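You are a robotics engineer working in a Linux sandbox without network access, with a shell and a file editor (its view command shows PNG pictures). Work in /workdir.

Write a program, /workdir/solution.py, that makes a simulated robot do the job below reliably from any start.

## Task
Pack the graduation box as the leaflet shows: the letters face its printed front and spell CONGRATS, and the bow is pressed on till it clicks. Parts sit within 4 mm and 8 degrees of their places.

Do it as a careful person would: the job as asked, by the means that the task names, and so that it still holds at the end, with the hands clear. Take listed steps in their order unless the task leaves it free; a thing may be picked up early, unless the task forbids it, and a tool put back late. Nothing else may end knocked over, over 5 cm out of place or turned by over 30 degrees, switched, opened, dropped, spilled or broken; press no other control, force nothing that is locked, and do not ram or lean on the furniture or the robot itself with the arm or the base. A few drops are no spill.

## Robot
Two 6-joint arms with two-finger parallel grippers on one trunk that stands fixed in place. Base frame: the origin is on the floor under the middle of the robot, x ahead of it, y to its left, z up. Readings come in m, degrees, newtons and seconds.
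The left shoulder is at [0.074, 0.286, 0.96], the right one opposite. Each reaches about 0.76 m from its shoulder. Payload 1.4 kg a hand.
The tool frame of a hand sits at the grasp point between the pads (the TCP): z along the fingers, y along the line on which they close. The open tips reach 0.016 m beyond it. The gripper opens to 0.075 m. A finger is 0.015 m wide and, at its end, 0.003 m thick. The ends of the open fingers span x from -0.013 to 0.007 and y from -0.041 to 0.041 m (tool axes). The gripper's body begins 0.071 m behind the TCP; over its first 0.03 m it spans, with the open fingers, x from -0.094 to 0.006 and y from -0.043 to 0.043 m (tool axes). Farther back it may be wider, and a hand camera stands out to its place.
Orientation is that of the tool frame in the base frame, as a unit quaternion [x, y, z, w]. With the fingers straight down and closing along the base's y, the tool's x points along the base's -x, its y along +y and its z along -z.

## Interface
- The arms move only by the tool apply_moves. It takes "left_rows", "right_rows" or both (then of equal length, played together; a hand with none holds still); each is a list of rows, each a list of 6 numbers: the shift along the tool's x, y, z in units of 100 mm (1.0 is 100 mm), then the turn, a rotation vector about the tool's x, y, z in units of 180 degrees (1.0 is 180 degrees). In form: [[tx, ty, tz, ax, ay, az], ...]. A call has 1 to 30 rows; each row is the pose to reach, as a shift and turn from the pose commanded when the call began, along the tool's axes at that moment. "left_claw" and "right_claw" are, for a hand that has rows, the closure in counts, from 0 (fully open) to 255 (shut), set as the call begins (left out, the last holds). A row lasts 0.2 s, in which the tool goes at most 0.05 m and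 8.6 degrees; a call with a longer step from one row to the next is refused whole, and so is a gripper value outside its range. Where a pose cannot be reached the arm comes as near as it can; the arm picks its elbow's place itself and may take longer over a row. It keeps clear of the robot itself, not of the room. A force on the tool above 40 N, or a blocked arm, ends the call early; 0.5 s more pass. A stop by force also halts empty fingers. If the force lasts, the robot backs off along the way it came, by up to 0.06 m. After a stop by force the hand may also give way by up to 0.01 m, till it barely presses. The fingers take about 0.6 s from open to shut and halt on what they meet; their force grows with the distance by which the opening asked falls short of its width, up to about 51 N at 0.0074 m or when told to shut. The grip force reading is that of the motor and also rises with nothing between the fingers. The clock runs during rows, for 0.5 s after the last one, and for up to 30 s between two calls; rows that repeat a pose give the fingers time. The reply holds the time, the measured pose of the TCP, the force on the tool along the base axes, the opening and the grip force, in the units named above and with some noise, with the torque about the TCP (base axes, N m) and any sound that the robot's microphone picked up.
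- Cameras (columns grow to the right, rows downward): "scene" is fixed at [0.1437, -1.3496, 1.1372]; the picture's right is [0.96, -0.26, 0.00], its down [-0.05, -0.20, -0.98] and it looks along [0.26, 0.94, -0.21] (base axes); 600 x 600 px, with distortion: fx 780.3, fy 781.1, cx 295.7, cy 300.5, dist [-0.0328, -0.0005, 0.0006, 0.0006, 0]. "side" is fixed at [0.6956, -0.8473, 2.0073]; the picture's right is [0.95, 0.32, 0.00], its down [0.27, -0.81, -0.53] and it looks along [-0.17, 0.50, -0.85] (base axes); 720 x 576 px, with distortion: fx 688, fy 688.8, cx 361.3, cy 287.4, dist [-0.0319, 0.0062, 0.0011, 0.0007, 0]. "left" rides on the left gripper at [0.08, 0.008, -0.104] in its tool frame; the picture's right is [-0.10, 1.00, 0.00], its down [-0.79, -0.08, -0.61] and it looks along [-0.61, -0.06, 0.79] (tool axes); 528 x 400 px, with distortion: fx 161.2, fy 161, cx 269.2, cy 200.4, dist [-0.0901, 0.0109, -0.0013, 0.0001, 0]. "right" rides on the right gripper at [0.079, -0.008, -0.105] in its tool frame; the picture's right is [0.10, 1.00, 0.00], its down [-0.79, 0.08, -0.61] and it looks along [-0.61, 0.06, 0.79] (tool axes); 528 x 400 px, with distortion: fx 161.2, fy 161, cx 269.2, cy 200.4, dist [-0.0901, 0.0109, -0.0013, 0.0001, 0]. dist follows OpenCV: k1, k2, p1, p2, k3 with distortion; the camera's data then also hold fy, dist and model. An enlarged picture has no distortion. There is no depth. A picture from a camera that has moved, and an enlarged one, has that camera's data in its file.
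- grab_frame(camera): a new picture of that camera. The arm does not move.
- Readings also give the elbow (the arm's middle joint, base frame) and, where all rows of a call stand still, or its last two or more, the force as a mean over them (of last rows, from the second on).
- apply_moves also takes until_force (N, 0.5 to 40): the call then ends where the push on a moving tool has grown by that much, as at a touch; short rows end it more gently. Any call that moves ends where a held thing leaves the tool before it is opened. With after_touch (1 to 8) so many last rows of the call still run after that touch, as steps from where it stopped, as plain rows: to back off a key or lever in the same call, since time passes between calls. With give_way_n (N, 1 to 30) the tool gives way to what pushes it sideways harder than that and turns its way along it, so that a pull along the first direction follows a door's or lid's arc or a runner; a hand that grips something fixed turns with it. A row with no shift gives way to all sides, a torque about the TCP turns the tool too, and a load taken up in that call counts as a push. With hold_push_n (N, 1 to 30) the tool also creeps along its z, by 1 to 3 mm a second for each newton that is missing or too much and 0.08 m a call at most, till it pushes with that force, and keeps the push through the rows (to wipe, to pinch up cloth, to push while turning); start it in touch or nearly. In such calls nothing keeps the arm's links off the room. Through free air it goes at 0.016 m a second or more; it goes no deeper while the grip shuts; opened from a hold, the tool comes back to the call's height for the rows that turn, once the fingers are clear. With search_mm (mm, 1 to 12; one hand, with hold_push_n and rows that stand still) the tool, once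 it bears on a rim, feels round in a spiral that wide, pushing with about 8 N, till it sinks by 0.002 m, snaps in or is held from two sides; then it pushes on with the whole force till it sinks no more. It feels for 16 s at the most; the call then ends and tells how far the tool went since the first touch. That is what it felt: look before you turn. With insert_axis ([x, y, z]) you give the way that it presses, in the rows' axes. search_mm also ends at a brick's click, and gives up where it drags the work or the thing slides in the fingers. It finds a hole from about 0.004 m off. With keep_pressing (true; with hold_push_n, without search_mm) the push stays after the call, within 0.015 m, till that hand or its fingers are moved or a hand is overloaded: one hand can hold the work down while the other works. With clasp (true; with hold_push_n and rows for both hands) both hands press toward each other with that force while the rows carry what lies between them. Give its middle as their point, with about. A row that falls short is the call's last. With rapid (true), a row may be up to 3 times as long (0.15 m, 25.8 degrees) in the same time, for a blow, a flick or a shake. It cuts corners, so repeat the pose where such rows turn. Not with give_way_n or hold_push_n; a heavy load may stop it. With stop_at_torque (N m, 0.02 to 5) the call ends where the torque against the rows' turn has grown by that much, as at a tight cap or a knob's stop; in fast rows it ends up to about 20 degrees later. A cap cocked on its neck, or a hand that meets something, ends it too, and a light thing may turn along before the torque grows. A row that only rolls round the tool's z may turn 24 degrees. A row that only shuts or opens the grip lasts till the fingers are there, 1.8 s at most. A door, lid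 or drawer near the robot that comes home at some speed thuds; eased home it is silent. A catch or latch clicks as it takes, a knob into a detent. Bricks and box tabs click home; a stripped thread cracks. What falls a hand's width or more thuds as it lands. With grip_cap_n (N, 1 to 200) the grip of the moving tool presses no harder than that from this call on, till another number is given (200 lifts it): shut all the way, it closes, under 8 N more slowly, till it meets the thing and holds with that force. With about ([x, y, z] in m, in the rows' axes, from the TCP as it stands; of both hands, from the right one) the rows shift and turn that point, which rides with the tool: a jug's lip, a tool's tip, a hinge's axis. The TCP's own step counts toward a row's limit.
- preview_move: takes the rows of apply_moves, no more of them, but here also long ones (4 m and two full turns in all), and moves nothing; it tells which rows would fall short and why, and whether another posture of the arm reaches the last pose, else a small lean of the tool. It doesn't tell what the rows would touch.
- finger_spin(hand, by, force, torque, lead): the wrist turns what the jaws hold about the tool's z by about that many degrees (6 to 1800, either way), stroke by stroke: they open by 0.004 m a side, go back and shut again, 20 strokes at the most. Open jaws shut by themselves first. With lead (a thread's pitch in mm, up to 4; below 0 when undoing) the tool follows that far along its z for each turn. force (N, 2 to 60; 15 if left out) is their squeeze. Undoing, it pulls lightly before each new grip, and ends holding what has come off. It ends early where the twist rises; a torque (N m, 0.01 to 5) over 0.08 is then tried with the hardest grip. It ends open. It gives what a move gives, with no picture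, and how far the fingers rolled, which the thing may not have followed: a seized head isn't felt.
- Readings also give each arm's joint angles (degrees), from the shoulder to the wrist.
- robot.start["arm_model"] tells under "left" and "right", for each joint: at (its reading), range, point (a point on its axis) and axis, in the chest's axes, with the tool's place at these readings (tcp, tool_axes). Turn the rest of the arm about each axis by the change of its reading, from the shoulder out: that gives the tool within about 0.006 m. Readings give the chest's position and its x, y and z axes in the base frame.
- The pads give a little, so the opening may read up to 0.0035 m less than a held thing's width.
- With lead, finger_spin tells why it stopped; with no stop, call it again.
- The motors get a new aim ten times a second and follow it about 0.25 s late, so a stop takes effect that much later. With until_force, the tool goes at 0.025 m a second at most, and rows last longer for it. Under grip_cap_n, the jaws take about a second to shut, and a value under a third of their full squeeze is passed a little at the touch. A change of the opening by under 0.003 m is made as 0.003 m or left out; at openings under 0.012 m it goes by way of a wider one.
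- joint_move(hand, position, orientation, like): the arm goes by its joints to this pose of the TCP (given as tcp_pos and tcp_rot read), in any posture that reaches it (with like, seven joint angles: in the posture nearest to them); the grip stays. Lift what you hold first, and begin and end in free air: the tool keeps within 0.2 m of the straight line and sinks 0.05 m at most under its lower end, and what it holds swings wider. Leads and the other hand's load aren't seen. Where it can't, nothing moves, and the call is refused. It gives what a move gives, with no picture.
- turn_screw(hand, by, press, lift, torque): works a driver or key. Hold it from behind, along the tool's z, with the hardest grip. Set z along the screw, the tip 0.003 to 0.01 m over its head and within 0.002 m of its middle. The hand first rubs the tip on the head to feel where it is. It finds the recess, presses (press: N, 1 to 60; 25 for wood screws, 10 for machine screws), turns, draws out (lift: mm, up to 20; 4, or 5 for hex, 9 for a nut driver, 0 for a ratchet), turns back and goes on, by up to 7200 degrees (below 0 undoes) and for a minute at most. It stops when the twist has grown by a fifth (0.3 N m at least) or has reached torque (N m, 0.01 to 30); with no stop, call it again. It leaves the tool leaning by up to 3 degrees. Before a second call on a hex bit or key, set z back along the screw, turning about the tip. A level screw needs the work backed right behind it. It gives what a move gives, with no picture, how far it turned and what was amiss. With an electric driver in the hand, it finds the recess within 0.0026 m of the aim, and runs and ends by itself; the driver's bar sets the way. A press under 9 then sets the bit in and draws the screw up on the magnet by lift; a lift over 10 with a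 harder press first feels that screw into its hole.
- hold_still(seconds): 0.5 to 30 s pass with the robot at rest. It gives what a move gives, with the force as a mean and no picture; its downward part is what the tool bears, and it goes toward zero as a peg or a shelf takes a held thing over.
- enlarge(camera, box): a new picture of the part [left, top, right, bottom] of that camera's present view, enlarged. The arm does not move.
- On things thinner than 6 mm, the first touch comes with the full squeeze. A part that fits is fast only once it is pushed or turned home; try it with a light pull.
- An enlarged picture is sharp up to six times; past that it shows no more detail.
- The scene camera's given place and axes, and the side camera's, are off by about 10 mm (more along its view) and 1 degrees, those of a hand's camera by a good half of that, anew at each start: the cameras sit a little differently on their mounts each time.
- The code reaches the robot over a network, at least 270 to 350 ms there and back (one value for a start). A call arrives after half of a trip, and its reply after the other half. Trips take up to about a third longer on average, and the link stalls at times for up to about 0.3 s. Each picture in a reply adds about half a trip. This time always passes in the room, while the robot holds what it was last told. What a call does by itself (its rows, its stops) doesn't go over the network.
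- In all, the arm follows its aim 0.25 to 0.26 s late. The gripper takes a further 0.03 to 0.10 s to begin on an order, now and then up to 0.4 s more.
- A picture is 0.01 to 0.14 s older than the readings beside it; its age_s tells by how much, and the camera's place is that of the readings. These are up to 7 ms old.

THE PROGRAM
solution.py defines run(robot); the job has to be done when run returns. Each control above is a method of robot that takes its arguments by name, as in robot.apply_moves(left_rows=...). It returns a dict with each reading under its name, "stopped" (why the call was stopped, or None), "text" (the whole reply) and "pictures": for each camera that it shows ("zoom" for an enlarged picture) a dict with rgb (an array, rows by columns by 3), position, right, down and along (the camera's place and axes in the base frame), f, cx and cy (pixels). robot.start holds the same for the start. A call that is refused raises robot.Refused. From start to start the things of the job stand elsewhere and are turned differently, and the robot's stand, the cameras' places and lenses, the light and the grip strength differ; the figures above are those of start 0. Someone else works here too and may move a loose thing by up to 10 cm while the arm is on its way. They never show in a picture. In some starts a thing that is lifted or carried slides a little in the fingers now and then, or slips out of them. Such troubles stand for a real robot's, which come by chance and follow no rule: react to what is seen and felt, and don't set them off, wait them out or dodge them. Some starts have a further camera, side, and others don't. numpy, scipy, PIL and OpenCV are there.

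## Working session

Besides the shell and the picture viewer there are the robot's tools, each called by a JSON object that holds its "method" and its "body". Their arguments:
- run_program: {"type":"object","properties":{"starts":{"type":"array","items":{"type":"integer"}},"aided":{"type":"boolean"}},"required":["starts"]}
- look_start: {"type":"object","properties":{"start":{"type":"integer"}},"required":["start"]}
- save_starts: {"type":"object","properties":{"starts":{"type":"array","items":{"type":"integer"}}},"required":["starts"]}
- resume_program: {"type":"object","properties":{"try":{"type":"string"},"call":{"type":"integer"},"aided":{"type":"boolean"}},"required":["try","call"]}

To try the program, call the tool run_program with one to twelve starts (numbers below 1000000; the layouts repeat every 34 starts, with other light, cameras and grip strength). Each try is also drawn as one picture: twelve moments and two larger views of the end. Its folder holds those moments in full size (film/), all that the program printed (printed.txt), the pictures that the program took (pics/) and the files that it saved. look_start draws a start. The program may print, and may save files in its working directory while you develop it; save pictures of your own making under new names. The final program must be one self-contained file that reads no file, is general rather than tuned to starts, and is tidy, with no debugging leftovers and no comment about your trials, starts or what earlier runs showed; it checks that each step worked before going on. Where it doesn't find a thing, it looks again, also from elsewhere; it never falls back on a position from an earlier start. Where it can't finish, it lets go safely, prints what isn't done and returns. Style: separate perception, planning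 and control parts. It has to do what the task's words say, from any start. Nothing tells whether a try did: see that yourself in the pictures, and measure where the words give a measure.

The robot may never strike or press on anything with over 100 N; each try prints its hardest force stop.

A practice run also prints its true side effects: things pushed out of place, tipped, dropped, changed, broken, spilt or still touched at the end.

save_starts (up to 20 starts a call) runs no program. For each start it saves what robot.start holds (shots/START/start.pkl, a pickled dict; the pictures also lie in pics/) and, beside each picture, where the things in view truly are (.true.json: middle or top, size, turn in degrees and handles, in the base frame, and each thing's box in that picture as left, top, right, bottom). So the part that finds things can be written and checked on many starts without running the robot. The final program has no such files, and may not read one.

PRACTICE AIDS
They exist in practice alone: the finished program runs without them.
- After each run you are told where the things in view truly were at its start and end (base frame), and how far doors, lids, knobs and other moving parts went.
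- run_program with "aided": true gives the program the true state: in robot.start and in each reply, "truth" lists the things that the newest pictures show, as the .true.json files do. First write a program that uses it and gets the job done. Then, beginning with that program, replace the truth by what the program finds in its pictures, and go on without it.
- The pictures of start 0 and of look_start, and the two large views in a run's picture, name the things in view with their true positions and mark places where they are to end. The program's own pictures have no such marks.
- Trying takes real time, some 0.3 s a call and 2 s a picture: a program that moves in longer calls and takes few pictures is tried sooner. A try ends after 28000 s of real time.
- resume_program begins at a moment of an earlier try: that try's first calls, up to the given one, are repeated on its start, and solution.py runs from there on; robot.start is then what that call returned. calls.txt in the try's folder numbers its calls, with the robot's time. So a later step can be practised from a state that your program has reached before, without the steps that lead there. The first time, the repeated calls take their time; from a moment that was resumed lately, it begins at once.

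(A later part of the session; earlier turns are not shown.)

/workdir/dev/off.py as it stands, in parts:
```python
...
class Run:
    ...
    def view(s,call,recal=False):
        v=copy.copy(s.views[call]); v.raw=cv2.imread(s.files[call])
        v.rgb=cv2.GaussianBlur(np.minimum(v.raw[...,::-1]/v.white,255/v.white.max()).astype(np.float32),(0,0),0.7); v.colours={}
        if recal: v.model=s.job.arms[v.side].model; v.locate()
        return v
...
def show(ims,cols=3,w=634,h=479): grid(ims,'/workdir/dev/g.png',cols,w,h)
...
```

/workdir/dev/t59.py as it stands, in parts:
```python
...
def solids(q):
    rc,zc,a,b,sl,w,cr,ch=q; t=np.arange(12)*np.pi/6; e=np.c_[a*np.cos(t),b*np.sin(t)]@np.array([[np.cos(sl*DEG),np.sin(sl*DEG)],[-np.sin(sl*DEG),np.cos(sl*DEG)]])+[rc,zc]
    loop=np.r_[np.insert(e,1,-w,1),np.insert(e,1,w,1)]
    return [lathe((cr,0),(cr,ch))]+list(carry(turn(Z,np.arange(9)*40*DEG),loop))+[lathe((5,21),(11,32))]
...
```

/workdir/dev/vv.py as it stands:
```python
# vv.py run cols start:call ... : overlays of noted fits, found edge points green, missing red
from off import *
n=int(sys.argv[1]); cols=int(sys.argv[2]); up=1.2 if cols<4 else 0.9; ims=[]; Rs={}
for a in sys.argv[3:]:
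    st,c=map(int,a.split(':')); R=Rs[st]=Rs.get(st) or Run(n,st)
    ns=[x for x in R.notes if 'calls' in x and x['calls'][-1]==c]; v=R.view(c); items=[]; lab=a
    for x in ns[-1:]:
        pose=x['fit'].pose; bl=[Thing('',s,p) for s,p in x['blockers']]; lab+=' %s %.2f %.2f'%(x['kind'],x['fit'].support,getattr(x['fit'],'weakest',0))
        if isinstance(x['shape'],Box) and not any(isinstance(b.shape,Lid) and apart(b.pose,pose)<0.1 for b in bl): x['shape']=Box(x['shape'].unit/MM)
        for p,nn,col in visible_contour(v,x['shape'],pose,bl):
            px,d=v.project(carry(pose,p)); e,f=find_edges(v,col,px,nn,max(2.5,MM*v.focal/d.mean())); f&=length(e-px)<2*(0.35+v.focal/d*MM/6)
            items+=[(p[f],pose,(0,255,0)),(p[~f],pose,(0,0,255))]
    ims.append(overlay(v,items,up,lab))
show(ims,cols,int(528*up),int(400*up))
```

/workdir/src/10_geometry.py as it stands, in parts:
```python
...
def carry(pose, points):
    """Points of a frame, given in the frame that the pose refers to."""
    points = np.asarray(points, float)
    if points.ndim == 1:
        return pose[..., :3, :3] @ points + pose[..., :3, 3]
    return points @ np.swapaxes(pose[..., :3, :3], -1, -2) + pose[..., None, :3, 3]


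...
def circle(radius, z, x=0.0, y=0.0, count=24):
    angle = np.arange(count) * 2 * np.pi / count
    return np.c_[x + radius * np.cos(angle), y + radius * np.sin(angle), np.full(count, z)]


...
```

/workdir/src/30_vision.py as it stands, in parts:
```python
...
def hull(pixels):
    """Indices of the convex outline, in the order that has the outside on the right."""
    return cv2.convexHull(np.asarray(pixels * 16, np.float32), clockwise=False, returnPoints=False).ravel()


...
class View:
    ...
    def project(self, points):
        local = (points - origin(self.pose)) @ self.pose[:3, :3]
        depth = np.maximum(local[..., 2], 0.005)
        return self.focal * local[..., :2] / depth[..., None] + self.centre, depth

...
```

```bash
cd /workdir && cat src/65_hand.py
```

```text
class Hand:
    """Takes things and puts them down with one arm, guided by its camera."""

    def __init__(self, arm, eye, planner):
        self.arm, self.eye, self.planner, self.scene = arm, eye, planner, planner.scene
        self.load = self.hold = self.usual_hold = self.least_gap = self.source = None

    def moved(self, stopped=None):
        thing = self.load
        if thing:
            self.scene.move(thing, self.arm.pose @ self.hold)
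            if self.arm.gap < self.least_gap:
                self.lose_load()
        if stopped:
            raise Stopped(stopped)

    def lose_load(self):
        thing, self.load, self.arm.weight = self.load, None, 0.0
        thing.pose, thing.level = upright(*origin(thing.pose)[:2], self.scene.table, heading(thing.pose)), self.scene.table
        raise Lost(thing)

    def recover(self):
        """Gets clear after a stop and makes sure of the load."""
        self.rise(0.015)
        if self.load:
            self.check_hold()

    def glide(self, poses, stride=0.03, **options):
        if self.load:
            self.load.trail += list(origin(poses @ self.hold))
        try:
            self.moved(self.arm.glide(poses, stride, **options))
        except Stopped:
            self.planner.dead_ends.append(poses[-1])
            raise

    def straight(self, pose, stride=0.008, **options):
        self.glide(blend(self.arm.pose, pose), stride, **options)

    def rise(self, height=HOVER):
        self.straight(shift(z=height) @ self.arm.pose, 0.01)

    def go_above(self, pose, **options):
        """Goes up and across to a place over the pose."""
        up, across = route(self.scene, self.arm.model, self.arm.pose, pose, self.arm.gap, self.load)
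        if up[-1, 2, 3] > up[0, 2, 3] + 5 * MM:
            self.glide(up, 0.02)
        self.arm.anchor()
        self.glide(across, **options)

    def park(self):
        self.go_above(radial_pose(self.arm.model, *PARKING))

    def look_at(self, *things, margin=0.015):
        corners = np.concatenate([carry(thing.pose, thing.shape.corners) for thing in things])
        return self.eye.look_at(corners + margin * unit_length(corners - corners.mean(0)))

    def locate(self, thing, reach, view=None, **limits):
        view = view or self.look_at(thing, margin=0.01 + reach)
        fit = self.scene.measure(thing, [view], reach, **limits)
        note("locate", thing, [view], fit)
        if fit.points < thing.shape.least_points:
            return
        is_grazing = view.pose[2, 3] < thing.middle[2] + 0.08
        if fit.trust < thing.shape.least_support * (0.55 if is_grazing else 1) or apart(fit.pose, thing.pose) > 2 * reach:
            if thing.false_alarms < 2:
                raise Unseen(thing)
        elif fit.support > thing.shape.usable_support:
            self.scene.accept(thing, fit)

    def sees(self, thing):
        """Whether the thing shows plainly where it is thought to be."""
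        fit = self.scene.measure(thing, [self.look_at(thing)], 5 * MM)
        note("sees", thing, [VIEWS[-1]], fit)
        return fit.points > thing.shape.least_points and fit.trust > thing.shape.least_support + 0.1

    def look_over(self, spot, distance):
        self.go_above(overview_pose(self.arm.model, spot, distance), **self.arm.jaws(FULL_GAP))

    def look_round(self, spot):
        """Views of the spot's surroundings from two sides."""
        views, across = [], turn(Z, self.arm.model.azimuth(spot))[:3, 1]
        for side in (1, -1):
            self.look_over(spot + 0.08 * side * across, 0.3)
            views.append(self.eye.look_at(spot + circle(0.13, 0.02)))
        return views

    def guesses(self, thing, spot):
        if thing.shape.patch:
            return self.scene.small_guesses(thing, self.look_round(spot))
        self.look_over(spot, 0.32)
        return self.scene.guesses(thing, self.eye.look_at(spot + circle(0.12 + thing.shape.radius, 0)))

    def search(self, thing):
        """Looks for a lost thing from one spot after another."""
        for spot in search_spots(thing):
            for pose in self.guesses(thing, np.r_[spot, self.scene.table]):
                if self.scene.confirm(thing, pose, self.look_at(replace(thing, pose=pose), margin=0.025)):
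                    return
        raise Trouble(f"the {thing.name} was not found again")

    def track(self, thing, target, reach):
        """Looks at the thing. Returns the hand's target, moved as the thing turned out to have moved."""
        before = thing.pose
        self.locate(thing, reach)
        is_round = thing.shape.symmetry > 2 and not thing.is_askew
        return (shift(*origin(thing.pose) - origin(before)) if is_round else thing.pose @ inverse(before)) @ target

    def reach_for(self, thing, target, gap):
        """Comes down to a target at the thing, looking at the thing on the way. Returns the target as last seen."""
        self.go_above(shift(z=HOVER) @ target, **self.arm.jaws(gap))
        target, misses = self.track(thing, target, 14 * MM), [np.inf]
        while len(misses) == 1 or misses[-1] < 0.75 * misses[-2]:
            self.straight(shift(z=HOVER) @ target, 0.015)
            target = self.track(thing, target, 8 * MM)
            self.straight(shift(z=0.4 * HOVER) @ target)
            self.straight(target)
            note("down", thing, target, self.arm)
            self.arm.rest()
            target = self.track(thing, target, 6 * MM)
            misses.append(length(carry(self.arm.pose, PAD) - carry(target, PAD)))
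            if misses[-1] < 6.5 * MM:
                return target
            self.arm.aim_off()
        self.planner.dead_ends.append(target)
        raise Stopped(f"the hand did not get to the {thing.name}")

    def pinch(self, thing):
        """Shuts the fingers on a delicate thing, a little further each time, till they just press on it."""
        grip = thing.shape.grip
        for squash in grip.squash + np.arange(0, 6, 0.6):
            self.arm.grip(grip.force, grip.width * thing.shape.unit - squash * MM)
            if self.arm.feels_load():
                return
            self.arm.open_to(opening(thing))
        self.rise()
        raise Lost(thing)

    def take(self, thing, grasp):
        arm = self.arm
        target = self.reach_for(thing, thing.pose @ grasp, opening(thing))
        if thing.shape.grip.squash:
            self.pinch(thing)
        else:
            arm.grip(thing.shape.grip.force)
        note("gripped", thing, target, arm)
        centring = shift(y=-carry(inverse(arm.pose) @ target, PAD)[1])
        self.load, self.hold = thing, centring @ inverse(arm.pose) @ thing.pose
        self.usual_hold, self.source, thing.trail = self.hold, (arm.pose, thing.level, thing.base), []
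        self.least_gap = max(0.3 * arm.gap, min(0.2 * thing.shape.grip.width, 2) * MM)
        self.moved()
        thing.base, arm.weight = None, thing.shape.grip.weight

    def check_hold(self):
        thing = self.load
        view = self.look_at(thing, margin=0.02)
        thing.pose = view.hand @ self.usual_hold
        fit, has_slid = self.scene.measure_held(thing, view)
        note("hold", thing, [view], fit)
        if thing.shape.grip.squash and fit.support < thing.shape.sure_support - 0.15 and not self.arm.feels_load():
            self.lose_load()
        if fit.support > 0.8 * thing.shape.least_support:
            self.hold, thing.trail = inverse(view.hand) @ fit.pose, []
            if has_slid:
                self.usual_hold = self.hold
        self.moved()
        return view

    def misses(self, goal):
        """How far the load's foot is from where it should be; for a snug one, all round its rim."""
        rim = self.load.shape.footprint * self.load.shape.snug
        return carry(self.load.pose, rim) - carry(goal, rim)

    def locate_seat(self, seat, reach, view=None):
        """Looks at the seat's base. A cake is too small to show how far away it is, so the box tells that."""
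        if isinstance(seat.base.shape, Cake):
            if not view:
                self.locate(seat.base.bottom, reach)
            self.locate(seat.base, 5 * MM, view, rise=0.3 * MM)
        elif seat.base.shape and not view:
            self.locate(seat.base, reach)

    def line_up(self, seat, bias):
        """Brings the load just above its seat. Returns its attitude there, or None if the arm cannot give it one."""
        thing, attitude, planned_for, over = self.load, None, None, shift(*bias, seat.depth + 6 * MM)
        for attempt, allowance in enumerate([0, 1, 1, 1.2, 1.4, 1.8]):
            if attempt < 2 or self.usual_hold is not planned_for:
                planned_for = self.usual_hold
                attitude, cost = self.planner.attitude(self.arm.side, thing, self.hold, seat.pose)
                if not np.isfinite(cost):
                    return None
            target = over @ seat.pose @ attitude @ inverse(self.hold)
            if attempt == 0:
                self.go_above(shift(z=0.02) @ target)
            else:
                if attempt > 1:
                    self.arm.aim_off()
                    self.straight(shift(z=0.02) @ target)
                self.straight(target)
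                note("hover", thing, target, self.arm)
                self.arm.rest()
            self.check_hold()
            self.locate_seat(seat, 6 * MM if attempt else 14 * MM)
            miss = self.misses(over @ seat.pose @ attitude)
            note("miss", thing, miss, None)
            if length(miss[:, :2]).max() < allowance * (thing.shape.tolerance if seat.base.shape else 10 * MM):
                return attitude
        return None

    def lower(self, seat, attitude, height, bias=(0, 0)):
        """Lowers the load to that height over its seat. Returns how far its foot is off, if it did not get there."""
        end = shift(*bias, height) @ seat.pose @ attitude
        for pose in self.load.shape.entry(end, seat.depth, self.arm.model.base) * bool(seat.base.shape) + [end]:
            self.straight(pose @ inverse(self.hold), free=False)
        note("seated", self.load, shift(z=height) @ seat.pose @ attitude @ inverse(self.hold), self.arm)
        self.arm.rest()
        self.locate_seat(seat, 6 * MM, self.check_hold())
        goal = shift(z=height) @ seat.pose @ attitude
        miss = self.misses(goal)
        note("miss", self.load, miss, None)
        if seat.base.shape:
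            is_in = miss[:, 2].max() < 0.5 * (seat.depth - height) and length(miss[0, :2]) < 3.5 * self.load.shape.tolerance
        else:
            is_in = miss[:, 2].min() < 0.5 * seat.depth and length(miss[0, :2]) < 15 * MM
        return None if is_in and lean(inverse(goal) @ self.load.pose) < 12 * DEG else miss[0, :2]

    def put(self, seat):
        """Sets the load into its seat. Returns whether it went in."""
        thing, bias = self.load, np.zeros(2)
        for _ in range(4):
            attitude = self.line_up(seat, bias)
            if attitude is None:
                break
            miss = self.lower(seat, attitude, 0.55 * seat.depth, bias) if isinstance(seat.base.shape, Cake) else None
            miss = self.lower(seat, attitude, 0) if miss is None else miss
            if miss is None:
                self.release(carry(seat.base.pose, seat.point)[2], seat.base if seat.base.shape else None)
                if thing.base and not seat.holds(thing):
                    self.locate(thing.base, 8 * MM)
                    self.locate(thing, 7 * MM)
                return True
            bias = -0.6 * thing.shape.tolerance * unit_length(miss)
            self.rise(0.02)
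        return False

    def put_back(self):
        """Returns the load to where it was taken."""
        pose, level, base = self.source
        self.go_above(shift(z=HOVER) @ pose)
        self.straight(shift(z=0.4 * HOVER) @ pose)
        self.straight(pose, free=False)
        self.release(level, base)

    def release(self, level, base=None):
        thing = self.load
        if self.arm.weight:
            self.arm.bear(0)
        self.arm.open_to(letting_go(thing))
        self.load, thing.level, thing.base, thing.is_askew = None, level, base, has_fallen(thing.pose)
        if not thing.is_askew:
            self.scene.move(thing, upright(*origin(thing.pose)[:2], level, heading(thing.pose)))
        self.rise()
        self.locate(thing, 7 * MM)

    def press(self, thing, target):
        """Presses on the thing with shut fingers, harder and harder till it clicks."""
        self.reach_for(thing, target, 0)
        for force in PRESSING_FORCES:
            self.moved(self.arm.bear(-force, 3))
            if self.arm.clicked:
                break
        self.moved(self.arm.bear(0, 3))
        self.rise()
        if not self.arm.clicked:
            self.locate(thing, 7 * MM)

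    def drag(self, thing, grasp, step):
        base = thing.base
        self.take(thing, grasp)
        with contextlib.suppress(Stopped):
            self.glide(slide(thing.pose, thing.pose @ step, 12) @ inverse(self.hold), 0.01, free=False)
        self.arm.rest()
        self.release(thing.level, base)

    def tow(self, thing, path, end):
        self.glide(self.reach_for(thing, path[0], 0) @ inverse(path[0]) @ path, 0.008, free=False)
        thing.pose = end
        self.straight(shift(*0.01 * unit_length(origin(path[0]) - origin(path[-1]))) @ self.arm.pose)
        self.rise()
        self.search(thing)
```

```bash
cd /workdir/dev && python3 vv.py 73 3 40:922 40:941 40:954 40:961 40:987 85:878 && sed -n '/^class Lid/,/^class Bow/p' ../src/25_shapes.py; sed -n 1,110p ../src/25_shapes.py
```

```text
class Lid(Shape):
    colour, plan_colour = "ribbon", "deep gold"
    plan_height = TOP = 78
    HALF, snug, blind_tilt = (138, 78.4), True, 18 * DEG
    RIBBON, TAIL = 8, 20
    grip = Grip(lattice([0], [0], np.arange(0, 180, 10) * DEG, [0]), TOP + 9, TOP + 1, 21.2, 20, slack=12, weight=1.1)
    COLUMNS = [(0, 0, *HALF, 0, TOP), (0, 0, 0, 0, 10.6, TOP + 16)]

    def build(self):
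        return [block(*self.HALF, 0, self.TOP, 6), lathe((10.6, self.TOP), (10.6, self.TOP + 16))]

    def opaque(self):
        return [block(self.RIBBON, self.HALF[1], self.TOP - 1, self.TOP)]

    def pattern(self, x, y):
        x, y = np.abs(x), np.abs(y)
        return (x < 5) & (y < 75), (x > 12) & (x < 24) & (y < 75) | (x < 8) & (y > 84) & (y < 96)

    def blindness(self, hands):
        """The ribbon shows best from its ends."""
        return super().blindness(hands) + 10 * hands[..., 1, 1] ** 4

    def entry(self, pose, depth, arm_base):
        """The near corner goes down first, outside the box, and is then drawn against it."""
        sides = np.sign(carry(inverse(pose), arm_base)[:2])
        slopes = 6 * sides / self.HALF
        tipped = turn(Y, slopes[0]) @ turn(X, -slopes[1])
        return [pose @ shift(*out * MM * sides, depth + up * MM) @ tipped for out, up in ((5, 12), (5, 2), (-4, 2), (-4, -4))]

    def from_plan(self, views, pose):
        """Seen lengthways, the ribbon's tails look like more of its top, so the match may lie anywhere along it."""
        def points(heights, shares):
            half = np.r_[lattice([-4, 4], self.HALF[1:], heights), lattice([-4, 4], np.array(shares) * self.HALF[1], [self.TOP])]
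            return np.r_[half, half * [1, -1, 1]] * self.unit

        marked = points([24, 32, 44, 64], [0.5, 0.8, 0.95])
        blank = np.r_[points([16, 8, -4], [1.06, 1.2, 1.5]), marked * [3.2, 1, 1]]
        x, y, yaw = lattice(np.arange(-12, 13, 2) * MM, np.arange(-90, 91, 3) * MM, np.arange(-10, 11, 2) * DEG).T
        poses, views = pose @ upright(x, y, 0, yaw), best_views(views, carry(pose, marked.mean(0)), 0.05, 2)
        return poses[np.argmax(contrast(views, self.plan_colour, marked, blank, poses))] if views else pose

    def contour(self, view, pose):
        width, across, camera = self.RIBBON, self.HALF[1], carry(inverse(pose), origin(view.pose))
        pieces = [(lattice([-width, width], [side * across], [self.TAIL, self.TOP]) * self.unit, Y, 0.25) for side in (1, -1)]
        pieces.append((rectangle(width, across, self.TOP) * self.unit, Z, 0.12))
        facing = [piece for piece, normal, least in pieces if abs(unit_length(camera - piece.mean(0))[normal]) > least]
        points, normals = silhouette(view, pose, facing)
        on_near_fold = length(points[:, 1:] / self.unit - [np.sign(camera[1]) * across, self.TOP]) < 0.1
        clear = ~pierce(planes_of(self.solids[1]), camera, points) & ~(on_near_fold & (abs(camera[1]) > across * self.unit))
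        return [(points[clear], normals[clear], self.colour)]


class Stand(Shape):
    """The plate that carries the arms, and their shoulders, from the robot's chest."""

    COLUMNS = [(0, 0, 165, 413, 0, -97), (60, 300, 0, 0, 66, 90), (60, -300, 0, 0, 66, 90)]

    def build(self):
        return [block(160, 410, -140, -100)]


class Leaflet(Shape):
    """A card that leans back; it is known by the two pictures at its foot."""

    LEAN, berth, least_score = 35 * DEG, 30 * MM, 0.5
    COLUMNS = [(0, 100 + 0.35 * low, 222, 100 - 0.35 * low, 0, high)
               for low, high in itertools.pairwise([0, 15, 35, 60, 90, 130, 180, 270])]

    def pictures(self, views, poses):
        printed = np.r_[lattice(np.linspace(48, 154, 6), [0], [15, 34, 54, 73]), lattice([-130, -100, -70], [0], [32, 46])]
        blank = np.r_[lattice([-185, -168, -30, 20, 36, 167, 185], [0], [20, 45, 70]), lattice([-120, 50, 100, 150], [0], [-10, 3]),
                      lattice([110, 130, 150], [0], [85]), lattice([-130, -115], [0], [16])]
        return contrast(views, "not table", printed * self.unit, blank * self.unit, poses @ turn(X, -self.LEAN))


# ======================================================================================
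# The parts. Sizes are in mm for the full-size kit; all of them follow one measured scale.
# A part's frame stands on its foot, with x along its long side. The box is printed on -y.
# ======================================================================================

# As the leaflet shows them: the back row, then the front row, each from the left.
SLOTS = [(x, y) for y in (33.76, -33.76) for x in (-92.4, -30.8, 30.8, 92.4)]
FLAVOURS = ["chocolate", "lemon", "red velvet", "lemon", "lemon", "red velvet", "lemon", "chocolate"]
LETTERS = "CONGRATS"
CRUMBS = {"chocolate": (0.2, 0.16, 0.14), "lemon": (0.93, 0.65, 0.3), "red velvet": (0.45, 0.16, 0.17)}
LETTER_HUES = np.array([358, 26, 50, 114, 178, 219, 268, 336]) * DEG


def total(rgb):
    return rgb.sum(-1) + 0.05


def saturation(rgb):
    return (rgb.max(-1) - rgb.min(-1)) / total(rgb)


def hue(rgb):
    return np.arctan2(np.sqrt(3) * (rgb[..., 1] - rgb[..., 2]), 2 * rgb[..., 0] - rgb[..., 1] - rgb[..., 2])


def vivid(rgb):
    """Strong colours, and weaker ones that are no shade of wood."""
    cool = np.maximum(rgb[..., 2] - rgb[..., 1], rgb[..., 1] - rgb[..., 0]) / total(rgb)
    weak = ramp(saturation(rgb), 0.07, 0.13) * ramp(cool, 0.02, 0.06)
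    return np.maximum(ramp(saturation(rgb), 0.3, 0.42), weak) * ramp(total(rgb), 0.4, 0.7)


COLOURS = {
    "navy": lambda c: ramp((c[..., 2] - c[..., 0]) / total(c), 0.06, 0.16),
    "gold": lambda c: ramp((np.minimum(c[..., 0], 1.3 * c[..., 1]) - c[..., 2]) / total(c), 0.06, 0.18),
    "filled box": lambda c: np.max([COLOURS["navy"](c), COLOURS["gold"](c), ramp(total(c), 0.7, 0.45)], 0),
    "not table": lambda c: np.maximum(ramp((c[..., 0] - c[..., 2]) / total(c), 0.04, 0.12), ramp(total(c), 1.7, 1.2)),
    "table": lambda c: ramp(total(c), 1.8, 2.3) * ramp(saturation(c), 0.08, 0.04),
    "crumb": lambda c: -0.8 * np.log(c[..., 2] + 0.04),
    "blue": lambda c: c[..., 2],
    "dark": lambda c: -np.log(total(c)),
    "ink": lambda c: -0.7 * np.log(c[..., 0] + 0.05),
    "red share": lambda c: c[..., 0] / total(c),
    "vivid": vivid,
    "any": lambda c: 2.5 * np.log(c + 0.06),
    "ribbon": lambda c: 6 * (np.minimum(c[..., 0], 1.3 * c[..., 1]) - c[..., 2]).clip(0) / total(c),
    "deep gold": lambda c: ramp(COLOURS["ribbon"](c), 0.8, 1.45),
    "finger": lambda c: ramp(total(c) / 3, 0.65, 0.45) * ramp(saturation(c), 0.2, 0.1),
}


def block(half_x, half_y, low, high, per_side=1):
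    return np.r_[rectangle(half_x, half_y, low, per_side), rectangle(half_x, half_y, high, per_side)]


def lathe(*profile):
    return np.concatenate([circle(radius, z) for radius, z in profile])


@dataclass
class Grip:
    """How a part is held: at spots (x, y, azimuth of the hand, cost), with the fingertips above a floor.

    A delicate part is squashed by a set amount only, since a capped force is passed at the touch.
    """

    spots: list
    height: float
    floor: float
    width: float
    force: float
    slack: float = 9
    deeper: float = 0
    weight: float = 0
    squash: float = 0
    turn_costs: tuple = (0,)


class Shape:
    """A part whose outline shows as the end of one colour."""

    colour = plan_colour = None
    plan_height, least_score, least_support, usable_support, sure_support = 0, 0.55, 0.5, 0, 0.75
    plan_yaws, least_points, tolerance, blind_tilt = np.arange(0, 180, 3) * DEG, 30, 2.2 * MM, 90 * DEG
    # A small part may fall over. It is then found by a patch of its tint: its radius and the height of its middle.
    patch, finding_support, spins, jaw_axes = None, 0.7, np.array([0, 22]) * DEG, circle(1, 0)
    symmetry, berth, most_lean, wobble, pivot, steadiness = 2, 15 * MM, 1.5 * DEG, 0.4 * DEG, 0, 0
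    is_hand = is_springy = snug = False
    # The room that it takes, as upright columns: x, y, half length, half width, rounding, top.
    COLUMNS = []

    def __init__(self, scale=1.0, tint=None):
        self.unit, self.tint = scale * MM, tint
        self.columns = np.array(self.COLUMNS) * self.unit
        self.footprint = np.concatenate([np.zeros((1, 3))] + [rectangle(half_x, half_y, 0, 8) + circle(rounding, 0, x, y, 32)
                                                              for x, y, half_x, half_y, rounding, _ in self.columns[:1]])
        self.solids = [solid * self.unit for solid in self.build()]
        self.screens = [planes_of(solid * self.unit) for solid in self.opaque()]
        self.corners = np.concatenate(self.solids + [np.zeros((1, 3))])
        self.height, self.radius = self.corners[:, 2].max(), length(self.corners[:, :2]).max()

    def build(self):
        """Its convex pieces."""
        return []

    def opaque(self):
        """The pieces that hide what is behind them."""
        return self.build()
```

View /workdir/dev/g.png

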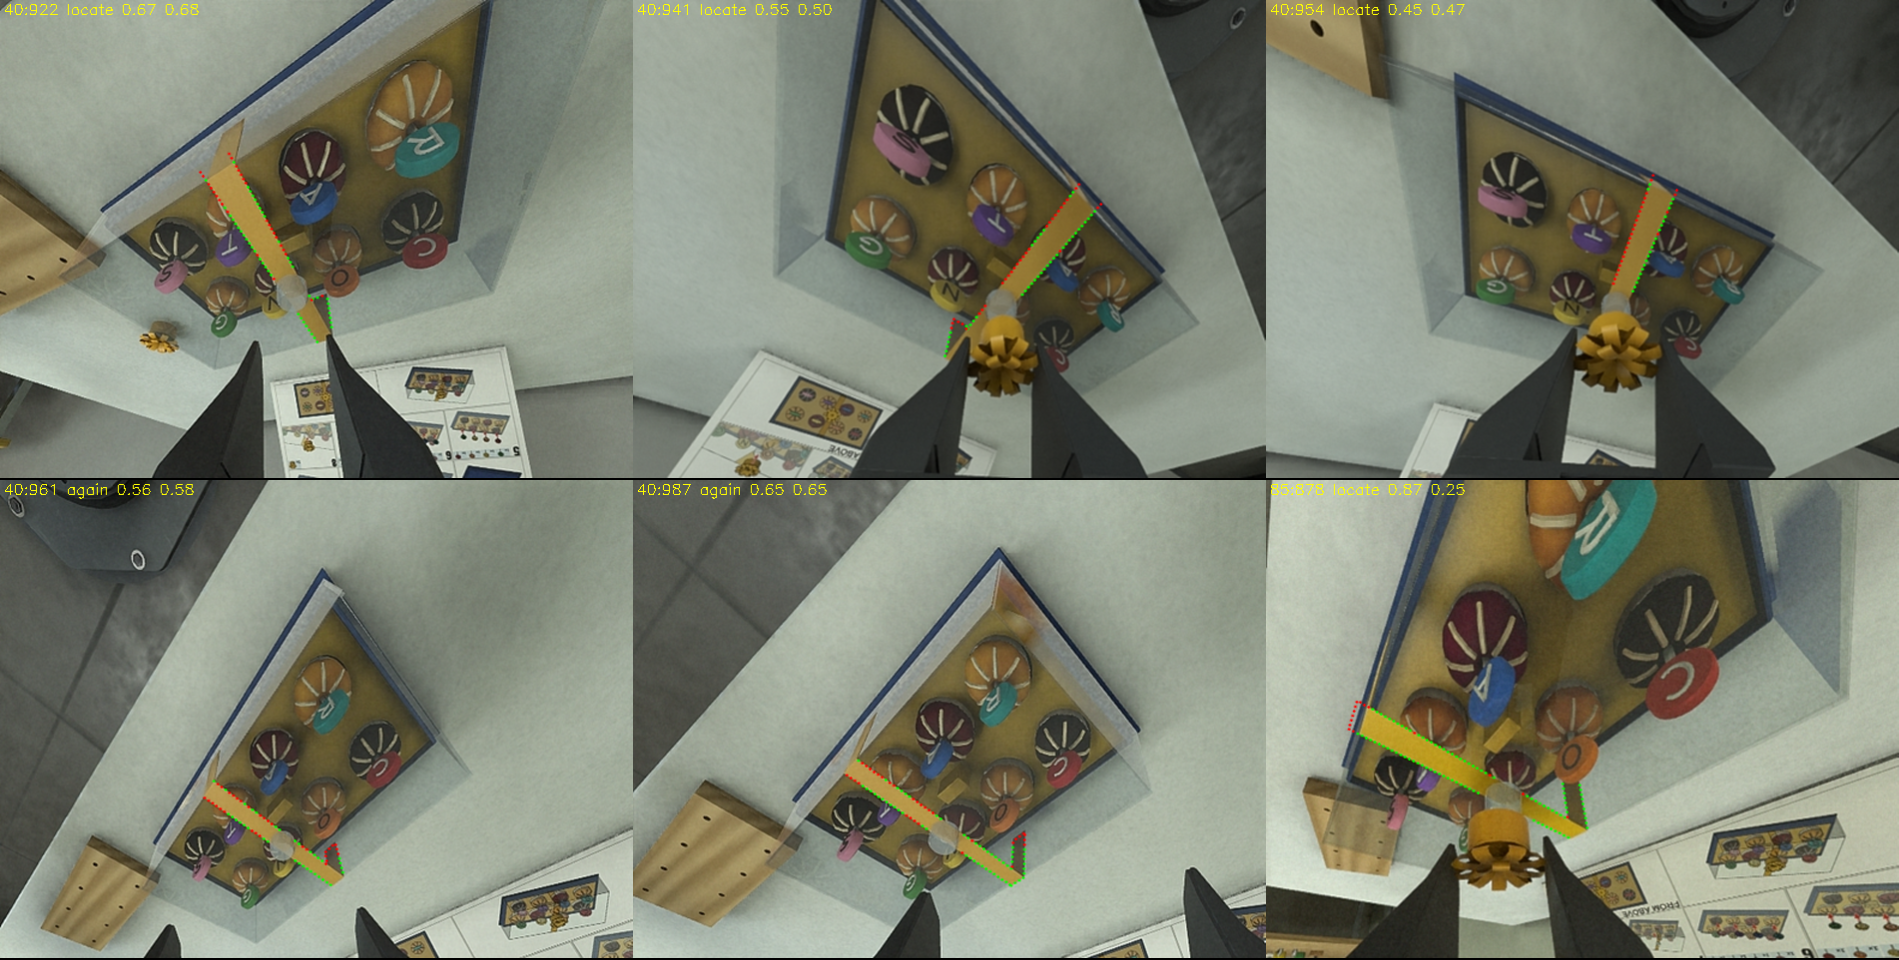

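```bash
cd /workdir/dev && cat vv.py off.py; sed -n '/^class Thing/,/^class Scene/p' ../src/45_survey.py | head -120; sed -n '/    def measure(/,/    def guesses/p' ../src/45_survey.py
```

```text
# vv.py run cols start:call ... : overlays of noted fits, found edge points green, missing red
from off import *
n=int(sys.argv[1]); cols=int(sys.argv[2]); up=1.2 if cols<4 else 0.9; ims=[]; Rs={}
for a in sys.argv[3:]:
    st,c=map(int,a.split(':')); R=Rs[st]=Rs.get(st) or Run(n,st)
    ns=[x for x in R.notes if 'calls' in x and x['calls'][-1]==c]; v=R.view(c); items=[]; lab=a
    for x in ns[-1:]:
        pose=x['fit'].pose; bl=[Thing('',s,p) for s,p in x['blockers']]; lab+=' %s %.2f %.2f'%(x['kind'],x['fit'].support,getattr(x['fit'],'weakest',0))
        if isinstance(x['shape'],Box) and not any(isinstance(b.shape,Lid) and apart(b.pose,pose)<0.1 for b in bl): x['shape']=Box(x['shape'].unit/MM)
        for p,nn,col in visible_contour(v,x['shape'],pose,bl):
            px,d=v.project(carry(pose,p)); e,f=find_edges(v,col,px,nn,max(2.5,MM*v.focal/d.mean())); f&=length(e-px)<2*(0.35+v.focal/d*MM/6)
            items+=[(p[f],pose,(0,255,0)),(p[~f],pose,(0,0,255))]
    ims.append(overlay(v,items,up,lab))
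show(ims,cols,int(528*up),int(400*up))
# offline helpers: loads the current sources and a run's views
import glob,os,sys,numpy as np,cv2,copy,time
exec(''.join(open(f).read() for f in sorted(glob.glob('/workdir/src/[0-8]*.py')))+open('/workdir/dev/wrap.py').read())
sys.path.insert(0,'/workdir/dev'); os.system('/workdir/dev/keep.sh')
from grid import grid
from tr import truth
np.set_printoptions(precision=3,suppress=True,linewidth=170)
def rundir(n,st): return '/workdir/runs/%03d_start%d'%(n,st)
class Run:
    def __init__(s,n,st):
        s.d=rundir(n,st); s.st=st; L=undump(s.d+'/log.pkl'); s.views={v.call:v for v in L['views']}; s.moves=L['moves']; s.log=L['log']; s.notes=L.get('notes')
        s.files=sorted([f for f in glob.glob(s.d.replace('/runs/','/keep/')+'/*_zoom.png')],key=lambda f:int(os.path.basename(f).split('_')[0]))
        s.files=dict(zip(sorted(s.views),s.files[-len(s.views):]))
        s.job=undump(s.d+'/job.pkl') if os.path.exists(s.d+'/job.pkl') else None
    def view(s,call,recal=False):
        v=copy.copy(s.views[call]); v.raw=cv2.imread(s.files[call])
        v.rgb=cv2.GaussianBlur(np.minimum(v.raw[...,::-1]/v.white,255/v.white.max()).astype(np.float32),(0,0),0.7); v.colours={}
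        if recal: v.model=s.job.arms[v.side].model; v.locate()
        return v
def overlay(v,items,up=1.2,label=None):
    im=cv2.resize(v.raw,None,fx=up,fy=up,interpolation=cv2.INTER_CUBIC)
    for it in items:
        shape,pose=it[:2]; col=it[2] if len(it)>2 else (0,0,255)
        for p,n,c in (visible_contour(v,shape,pose,()) if hasattr(shape,'contour') else [(shape,0,0)]):
            for q in v.project(carry(pose,p))[0]:
                if abs(q).max()<3000: cv2.circle(im,tuple(np.round((q+0.5)*up*4-2).astype(int)),3,col,-1,cv2.LINE_AA,2)
    cv2.putText(im,label or '%d %s'%(v.call,v.side),(3,14),0,0.5,(0,255,255),1)
    return im
def show(ims,cols=3,w=634,h=479): grid(ims,'/workdir/dev/g.png',cols,w,h)
SETS=sorted([(22,15),(22,17),(22,3),(22,14),(21,1),(21,7)]+[(24,i) for i in (0,2,4,5,6,8,9,10,11,12)],key=lambda x:x[1])
def survey(n,st):
    R=Run(n,st); return R,[R.view(v.call,True) for v in R.job.views],R.job.calibration
def survey(n,st):
    R=Run(n,st); f=sorted(glob.glob(R.d+'/job*.pkl'),key=os.path.getmtime)[0]; R.job=undump(f); return R,[R.view(v.call,True) for v in R.job.views],R.job.calibration
del print
class Thing:
    name: str
    shape: Shape
    pose: np.ndarray
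    base: "Thing" = None
    is_askew: bool = False

    def __post_init__(self):
        self.level, self.trail, self.false_alarms = self.pose[2, 3], [], 0

    @property
    def middle(self):
        return carry(self.pose, [0, 0, self.shape.height / 2])

    @property
    def bottom(self):
        """The lowest thing of the stack that it belongs to."""
        return self.base.bottom if self.base else self

    def hides(self, camera, points):
        return self.shape.hides(carry(inverse(self.pose), camera), carry(inverse(self.pose), points))

    def distance(self, points):
        """From each point to the thing; negative inside it and under it."""
        x, y, z = np.moveaxis(carry(inverse(self.pose), points), -1, 0)
        nearest = np.inf
        for middle_x, middle_y, half_x, half_y, rounding, top in self.shape.columns:
            beside = corner_distance(np.abs(x - middle_x) - half_x, np.abs(y - middle_y) - half_y) - rounding
            nearest = np.minimum(nearest, corner_distance(beside, z - top))
        return nearest

    def beside(self, spots):
        """From each spot of the table to the thing's footprint."""
        return self.distance(np.concatenate([spots[..., :2], np.full(spots.shape[:-1] + (1,), -1.0)], -1))


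@dataclass(eq=False)
class RoundThing:
    """A candidate for a cake or the bow: how plainly its icing shows, its colour, and how it fits as either."""

    icing: float
    tint: tuple
    as_cake: np.ndarray
    as_bow: Fit


def corner_distance(first, second):
    return np.hypot(np.maximum(first, 0), np.maximum(second, 0)) + np.minimum(np.maximum(first, second), 0)


def best_views(views, point, radius, count):
    """The views that show the point largest and from the steepest angle."""
    def merit(view):
        ray = origin(view.pose) - point
        return view.focal / length(ray) * (max(ray[2], 0) / length(ray)) ** 1.5

    showing = [view for view in views if view.shows(view.project(point + circle(radius, 0))[0]).all()]
    return sorted(showing, key=merit, reverse=True)[:count]


def narrowing(reach):
    return np.r_[reach, np.geomspace(reach, MM, 6)]


def colours_at(views, points):
    return np.concatenate([np.zeros((0, 3))] + [sample(view.rgb, view.project(points)[0]) for view in views])


def clear_of(things, margin):
    return lambda spots: np.min([thing.beside(spots) for thing in things], 0) > margin


def table_outline(views, table, things):
    """The convex outline of the plain surface round the things."""
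    plain = (plan_map(views, "table", table) > 0.7).astype(np.uint8)
    patches = cv2.connectedComponents(cv2.morphologyEx(plain, cv2.MORPH_OPEN, np.ones((9, 9), np.uint8)))[1].ravel()
    spots = lattice(PLAN_X, PLAN_Y)
    spots = spots[(patches > 0) & np.isin(patches, patches[~clear_of(things, 0.02)(spots)])]
    return spots[hull(spots * 1000)]


class Scene:
    def measure(self, thing, views, reach, rise=2.5 * MM):
        """Fits a thing that stands within reach of where it is thought to be."""
        prior, wobble = upright(*origin(thing.pose)[:2], thing.level, heading(thing.pose)), thing.shape.wobble
        if thing.is_askew:
            prior, wobble, rise = thing.pose, 10 * DEG, reach
        guess = thing.pose if has_fallen(thing.pose) else thing.shape.settle(views, thing.pose, reach)
        spread = [reach, reach, rise, wobble, wobble, 10 * DEG]
        return fit_shape(views, thing.shape, guess, spread, narrowing(reach), self.blockers(thing), prior)

    def accept(self, thing, fit):
        self.move(thing, fit.pose if thing.is_askew else thing.shape.levelled(fit.pose))

    def measure_held(self, thing, view):
        """Fits a thing in the fingers, and tells whether it has slid there, as it has if that fits clearly better."""
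        def fit(pose, reach, blockers):
            found = fit_shape([view], shape, squash @ pose, [reach] * 3 + [reach / 0.04] * 3, narrowing(reach), blockers)
            return replace(found, pose=inverse(squash) @ found.pose)

        def merit(found):
            slip = unscrew(inverse(pad) @ found.pose @ inverse(thing.pose) @ pad)
            evidence = found.evidence - 0.35 * max(found.points - first.points, 0)
            return evidence / max(first.points, 1) - length(slip[:3]) / 0.06 - shape.steadiness * abs(slip[4])

        shape, pad, blockers = thing.shape, view.hand @ shift(*PAD), self.blockers(thing)
        share = min(1, view.gap / (shape.grip.width * shape.unit)) if shape.is_springy else 1
        squash = pad @ np.diag([1, share, 1, 1]) @ inverse(pad)
        first = fit(thing.pose, 2 * MM, blockers)
        if first.support > shape.sure_support:
            return first, False
        slides = lattice([-5, 0, 5], [0, -5, -10], [-10, 10]), lattice([0], [0], [-45, -32, -20, -5, 5, 20, 32, 45])
        x, z, angle = (np.concatenate(slides) * [MM, MM, DEG]).T
        fits = [fit(pose, 4 * MM, blockers) for pose in shift(z=z) @ pad @ shift(x) @ turn(Y, angle) @ inverse(pad) @ thing.pose]
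        slid = max(fits + [fit(pose, 2 * MM, []) for pose in shape.swung(thing.pose)], key=merit)
        return (slid, True) if merit(slid) > merit(first) + 0.025 + 0.3 * (1 - shape.sure_support) else (first, False)

    def find(self, name, shape, views):
        score, pose = candidates(views, shape, self.table, 1, clear_of(self.things, 0.04))[0]
        if score < shape.least_score:
            raise Trouble(f"the {name} was not found")
        return self.add(name, shape, pose)

    def landmark(self, thing):
        """The part by which the thing's stack is found best."""
        return self.lid if self.lid.bottom is thing.bottom else thing.bottom

    def move_stack(self, thing, pose):
        self.move(thing.bottom, pose @ inverse(thing.pose) @ thing.bottom.pose)

    def guesses(self, thing, view):
```

```bash
cd /workdir/dev && cat > t137.py <<'E'
from off import *
ims=[]
for st in (34,36,40,49,50,80,85,87,120):
    R=Run(73,st); ns=[x for x in R.notes if 'calls' in x and x['name']=='lid' and x['kind']=='locate']
    for x in (ns[1],ns[-2],ns[-1]):
        v=R.view(x['calls'][-1]); sh=x['shape']; pose=x['fit'].pose
        k=carry(pose,sh.solids[1]); px=v.project(k)[0]; c=px.mean(0); r=np.ptp(px,axis=0).max()*1.1
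        M=np.array([[110/r,0,110-c[0]*110/r],[0,110/r,110-c[1]*110/r]]); im=cv2.warpAffine(v.raw,M,(220,220),flags=cv2.INTER_CUBIC)
        for q in px[hull(px)]: cv2.circle(im,tuple(np.round(M@np.r_[q,1]).astype(int)),1,(0,0,255),-1)
        cv2.putText(im,'%d:%d'%(st,v.call),(3,14),0,0.5,(0,255,255),1); ims.append(im)
show(ims,9,220,220)
E
python3 t137.py; sed -n '/    def guesses/,/    def small_guesses/p' ../src/45_survey.py;  sed -n '/    def confirm/,/^$/p' ../src/45_survey.py; sed -n '/    def move(/,/    def measure(/p' ../src/45_survey.py; sed -n 110,135p ../src/25_shapes.py
```

```text
    def guesses(self, thing, view):
        """Where a lost thing may be."""
        others = [other for other in self.others(thing.bottom) if not other.base and other.pose[2, 3] < self.table + 0.01]
        clear = clear_of(others, -1 if thing.shape.snug and not thing.base else 0.012)
        found = candidates([view], thing.shape, thing.level, 3, lambda spots: clear(spots) & (depth_in(self.outline, spots) > 0))
        return [alike(pose, thing.pose) for score, pose in found if score > 0.2]

    def confirm(self, thing, pose, view):
        """Whether the thing is at about that pose, which is then noted."""
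        last, rim = thing.pose, carry(pose, thing.shape.footprint)
        leans = thing.shape.snug and not thing.base and not clear_of(self.others(thing), 0)(rim).all()
        thing.is_askew, thing.level = leans or lean(pose) > 0, pose[2, 3]
        self.move_stack(thing, pose)
        fit = self.measure(thing, [view], 5 * MM if thing.shape.patch else 14 * MM)
        note("again", thing, [view], fit)
        if fit.points < 30 or fit.trust < 0.6:
            self.move_stack(thing, last)
            return False
        if not thing.shape.patch:
            self.move_stack(thing, thing.shape.levelled(fit.pose))
            self.accept(thing, fit)
        return True

    def may_rest(self, thing, points):
        """Whether a small thing may have come to rest at these points."""
        nearest = np.min([other.distance(points) for other in self.others(thing)], 0)
        rests = (nearest > 0) & (np.minimum(nearest, points[..., 2] - self.table) < thing.shape.height)
        lookalikes = [other for other in self.others(thing) if other.shape.symmetry == thing.shape.symmetry > 2]
        return rests & (depth_in(self.outline, points[..., :2]) > 0) & clear_of(lookalikes + [self.leaflet], 0.012)(points)

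    def recognise(self, thing, views, point):
        """The best fit of a small thing that is at about that point, whichever way up."""
        def fit(pose, reaches):
            return fit_shape(views, shape, pose, [0.015] * 3 + [30 * DEG] * 3, reaches, blockers)

        shape = thing.shape
        blockers = [other for other in self.others(thing) if other.beside(point) < 0.04]
        poses = shift(*point) @ attitudes(shape.spins) @ shift(z=-shape.patch[1] * shape.unit)
        rough = sorted((fit(pose, [8 * MM, 5 * MM, 2.5 * MM]) for pose in poses), key=lambda found: -found.evidence)
        return max((fit(found.pose, np.geomspace(5, 2, 5) * MM) for found in rough[:12]), key=lambda found: found.evidence)

    def at_rest(self, thing, pose):
        """A small thing's pose, put right by what it stands or lies on."""
        shape = thing.shape
        if isinstance(shape, Pick):
            feet = np.r_[origin(self.rack_holes()), [carry(cake.pose, [0, 0, Cake.HOLE_FLOOR * shape.unit]) for cake in self.cakes]]
            standing = upright(*origin(shape.levelled(pose)), np.arctan2(-pose[0, 1], pose[1, 1]))
            foot = min(feet, key=lambda foot: length(foot - origin(standing)))
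            if length((foot - origin(standing)) * [1, 1, 1.5]) < 12 * MM:
                return shift(z=foot[2] - standing[2, 3]) @ standing
        elif lean(pose) < 10 * DEG:
            pose = shape.levelled(pose)
        height = carry(pose, shape.corners)[:, 2].min() - self.table
        return shift(z=-height) @ pose if height < 6 * MM and self.box.beside(origin(pose)) > 0 else pose

    def small_guesses(self, thing, views):
    def confirm(self, thing, pose, view):
        """Whether the thing is at about that pose, which is then noted."""
        last, rim = thing.pose, carry(pose, thing.shape.footprint)
        leans = thing.shape.snug and not thing.base and not clear_of(self.others(thing), 0)(rim).all()
        thing.is_askew, thing.level = leans or lean(pose) > 0, pose[2, 3]
        self.move_stack(thing, pose)
        fit = self.measure(thing, [view], 5 * MM if thing.shape.patch else 14 * MM)
        note("again", thing, [view], fit)
        if fit.points < 30 or fit.trust < 0.6:
            self.move_stack(thing, last)
            return False
        if not thing.shape.patch:
            self.move_stack(thing, thing.shape.levelled(fit.pose))
            self.accept(thing, fit)
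        return True

    def move(self, thing, pose):
        """Notes a new pose of the thing, and of all that stands on it."""
        for other in self.things:
            if other.base is thing:
                other.level += pose[2, 3] - thing.pose[2, 3]
                self.move(other, pose @ inverse(thing.pose) @ other.pose)
        thing.pose = pose

    def others(self, *things):
        return [thing for thing in self.things if thing not in things]

    def stack(self, bottom):
        return [thing for thing in self.things if thing.bottom is bottom]

    @property
    def loose_things(self):
        """The cakes and the bow, as far as they are on the table."""
        return [thing for thing in self.cakes + [self.bow] if not thing.base]

    def blockers(self, thing):
        """What may hide a part of the thing."""
        return [other for other in self.others(thing) if other.beside(thing.middle) < thing.shape.radius + 0.1]

    def measure(self, thing, views, reach, rise=2.5 * MM):
        return self.build()

    def hides(self, camera, points):
        return np.any([np.zeros(len(points), bool)] + [pierce(planes, camera, points) for planes in self.screens], 0)

    def pattern(self, x, y):
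        """Where the plan colour is and where it is not, seen from above."""
        radius = np.hypot(x, y)
        return radius < 18, (radius > 29) & (radius < 35)

    def contour(self, view, pose):
        """Points of its edges, their normals in the picture, and the colour that ends there."""
        return [(*silhouette(view, pose, self.solids), self.colour)]

    def levelled(self, pose):
        """The upright pose that leaves the pivot where it is."""
        height = self.pivot * self.unit
        return upright(*carry(pose, [0, 0, height]), heading(pose)) @ shift(z=-height)

    def swung(self, pose):
        """Poses into which it may turn as the fingers shut on it, or as it misses its seat."""
        return []

    def blindness(self, hands):
        """The cost of seating it with these grasps: seen too much from the side, it is hard to tell how far away it is."""
        return 0.6 * np.maximum(np.pi - lean(hands) - self.blind_tilt, 0) / DEG
```

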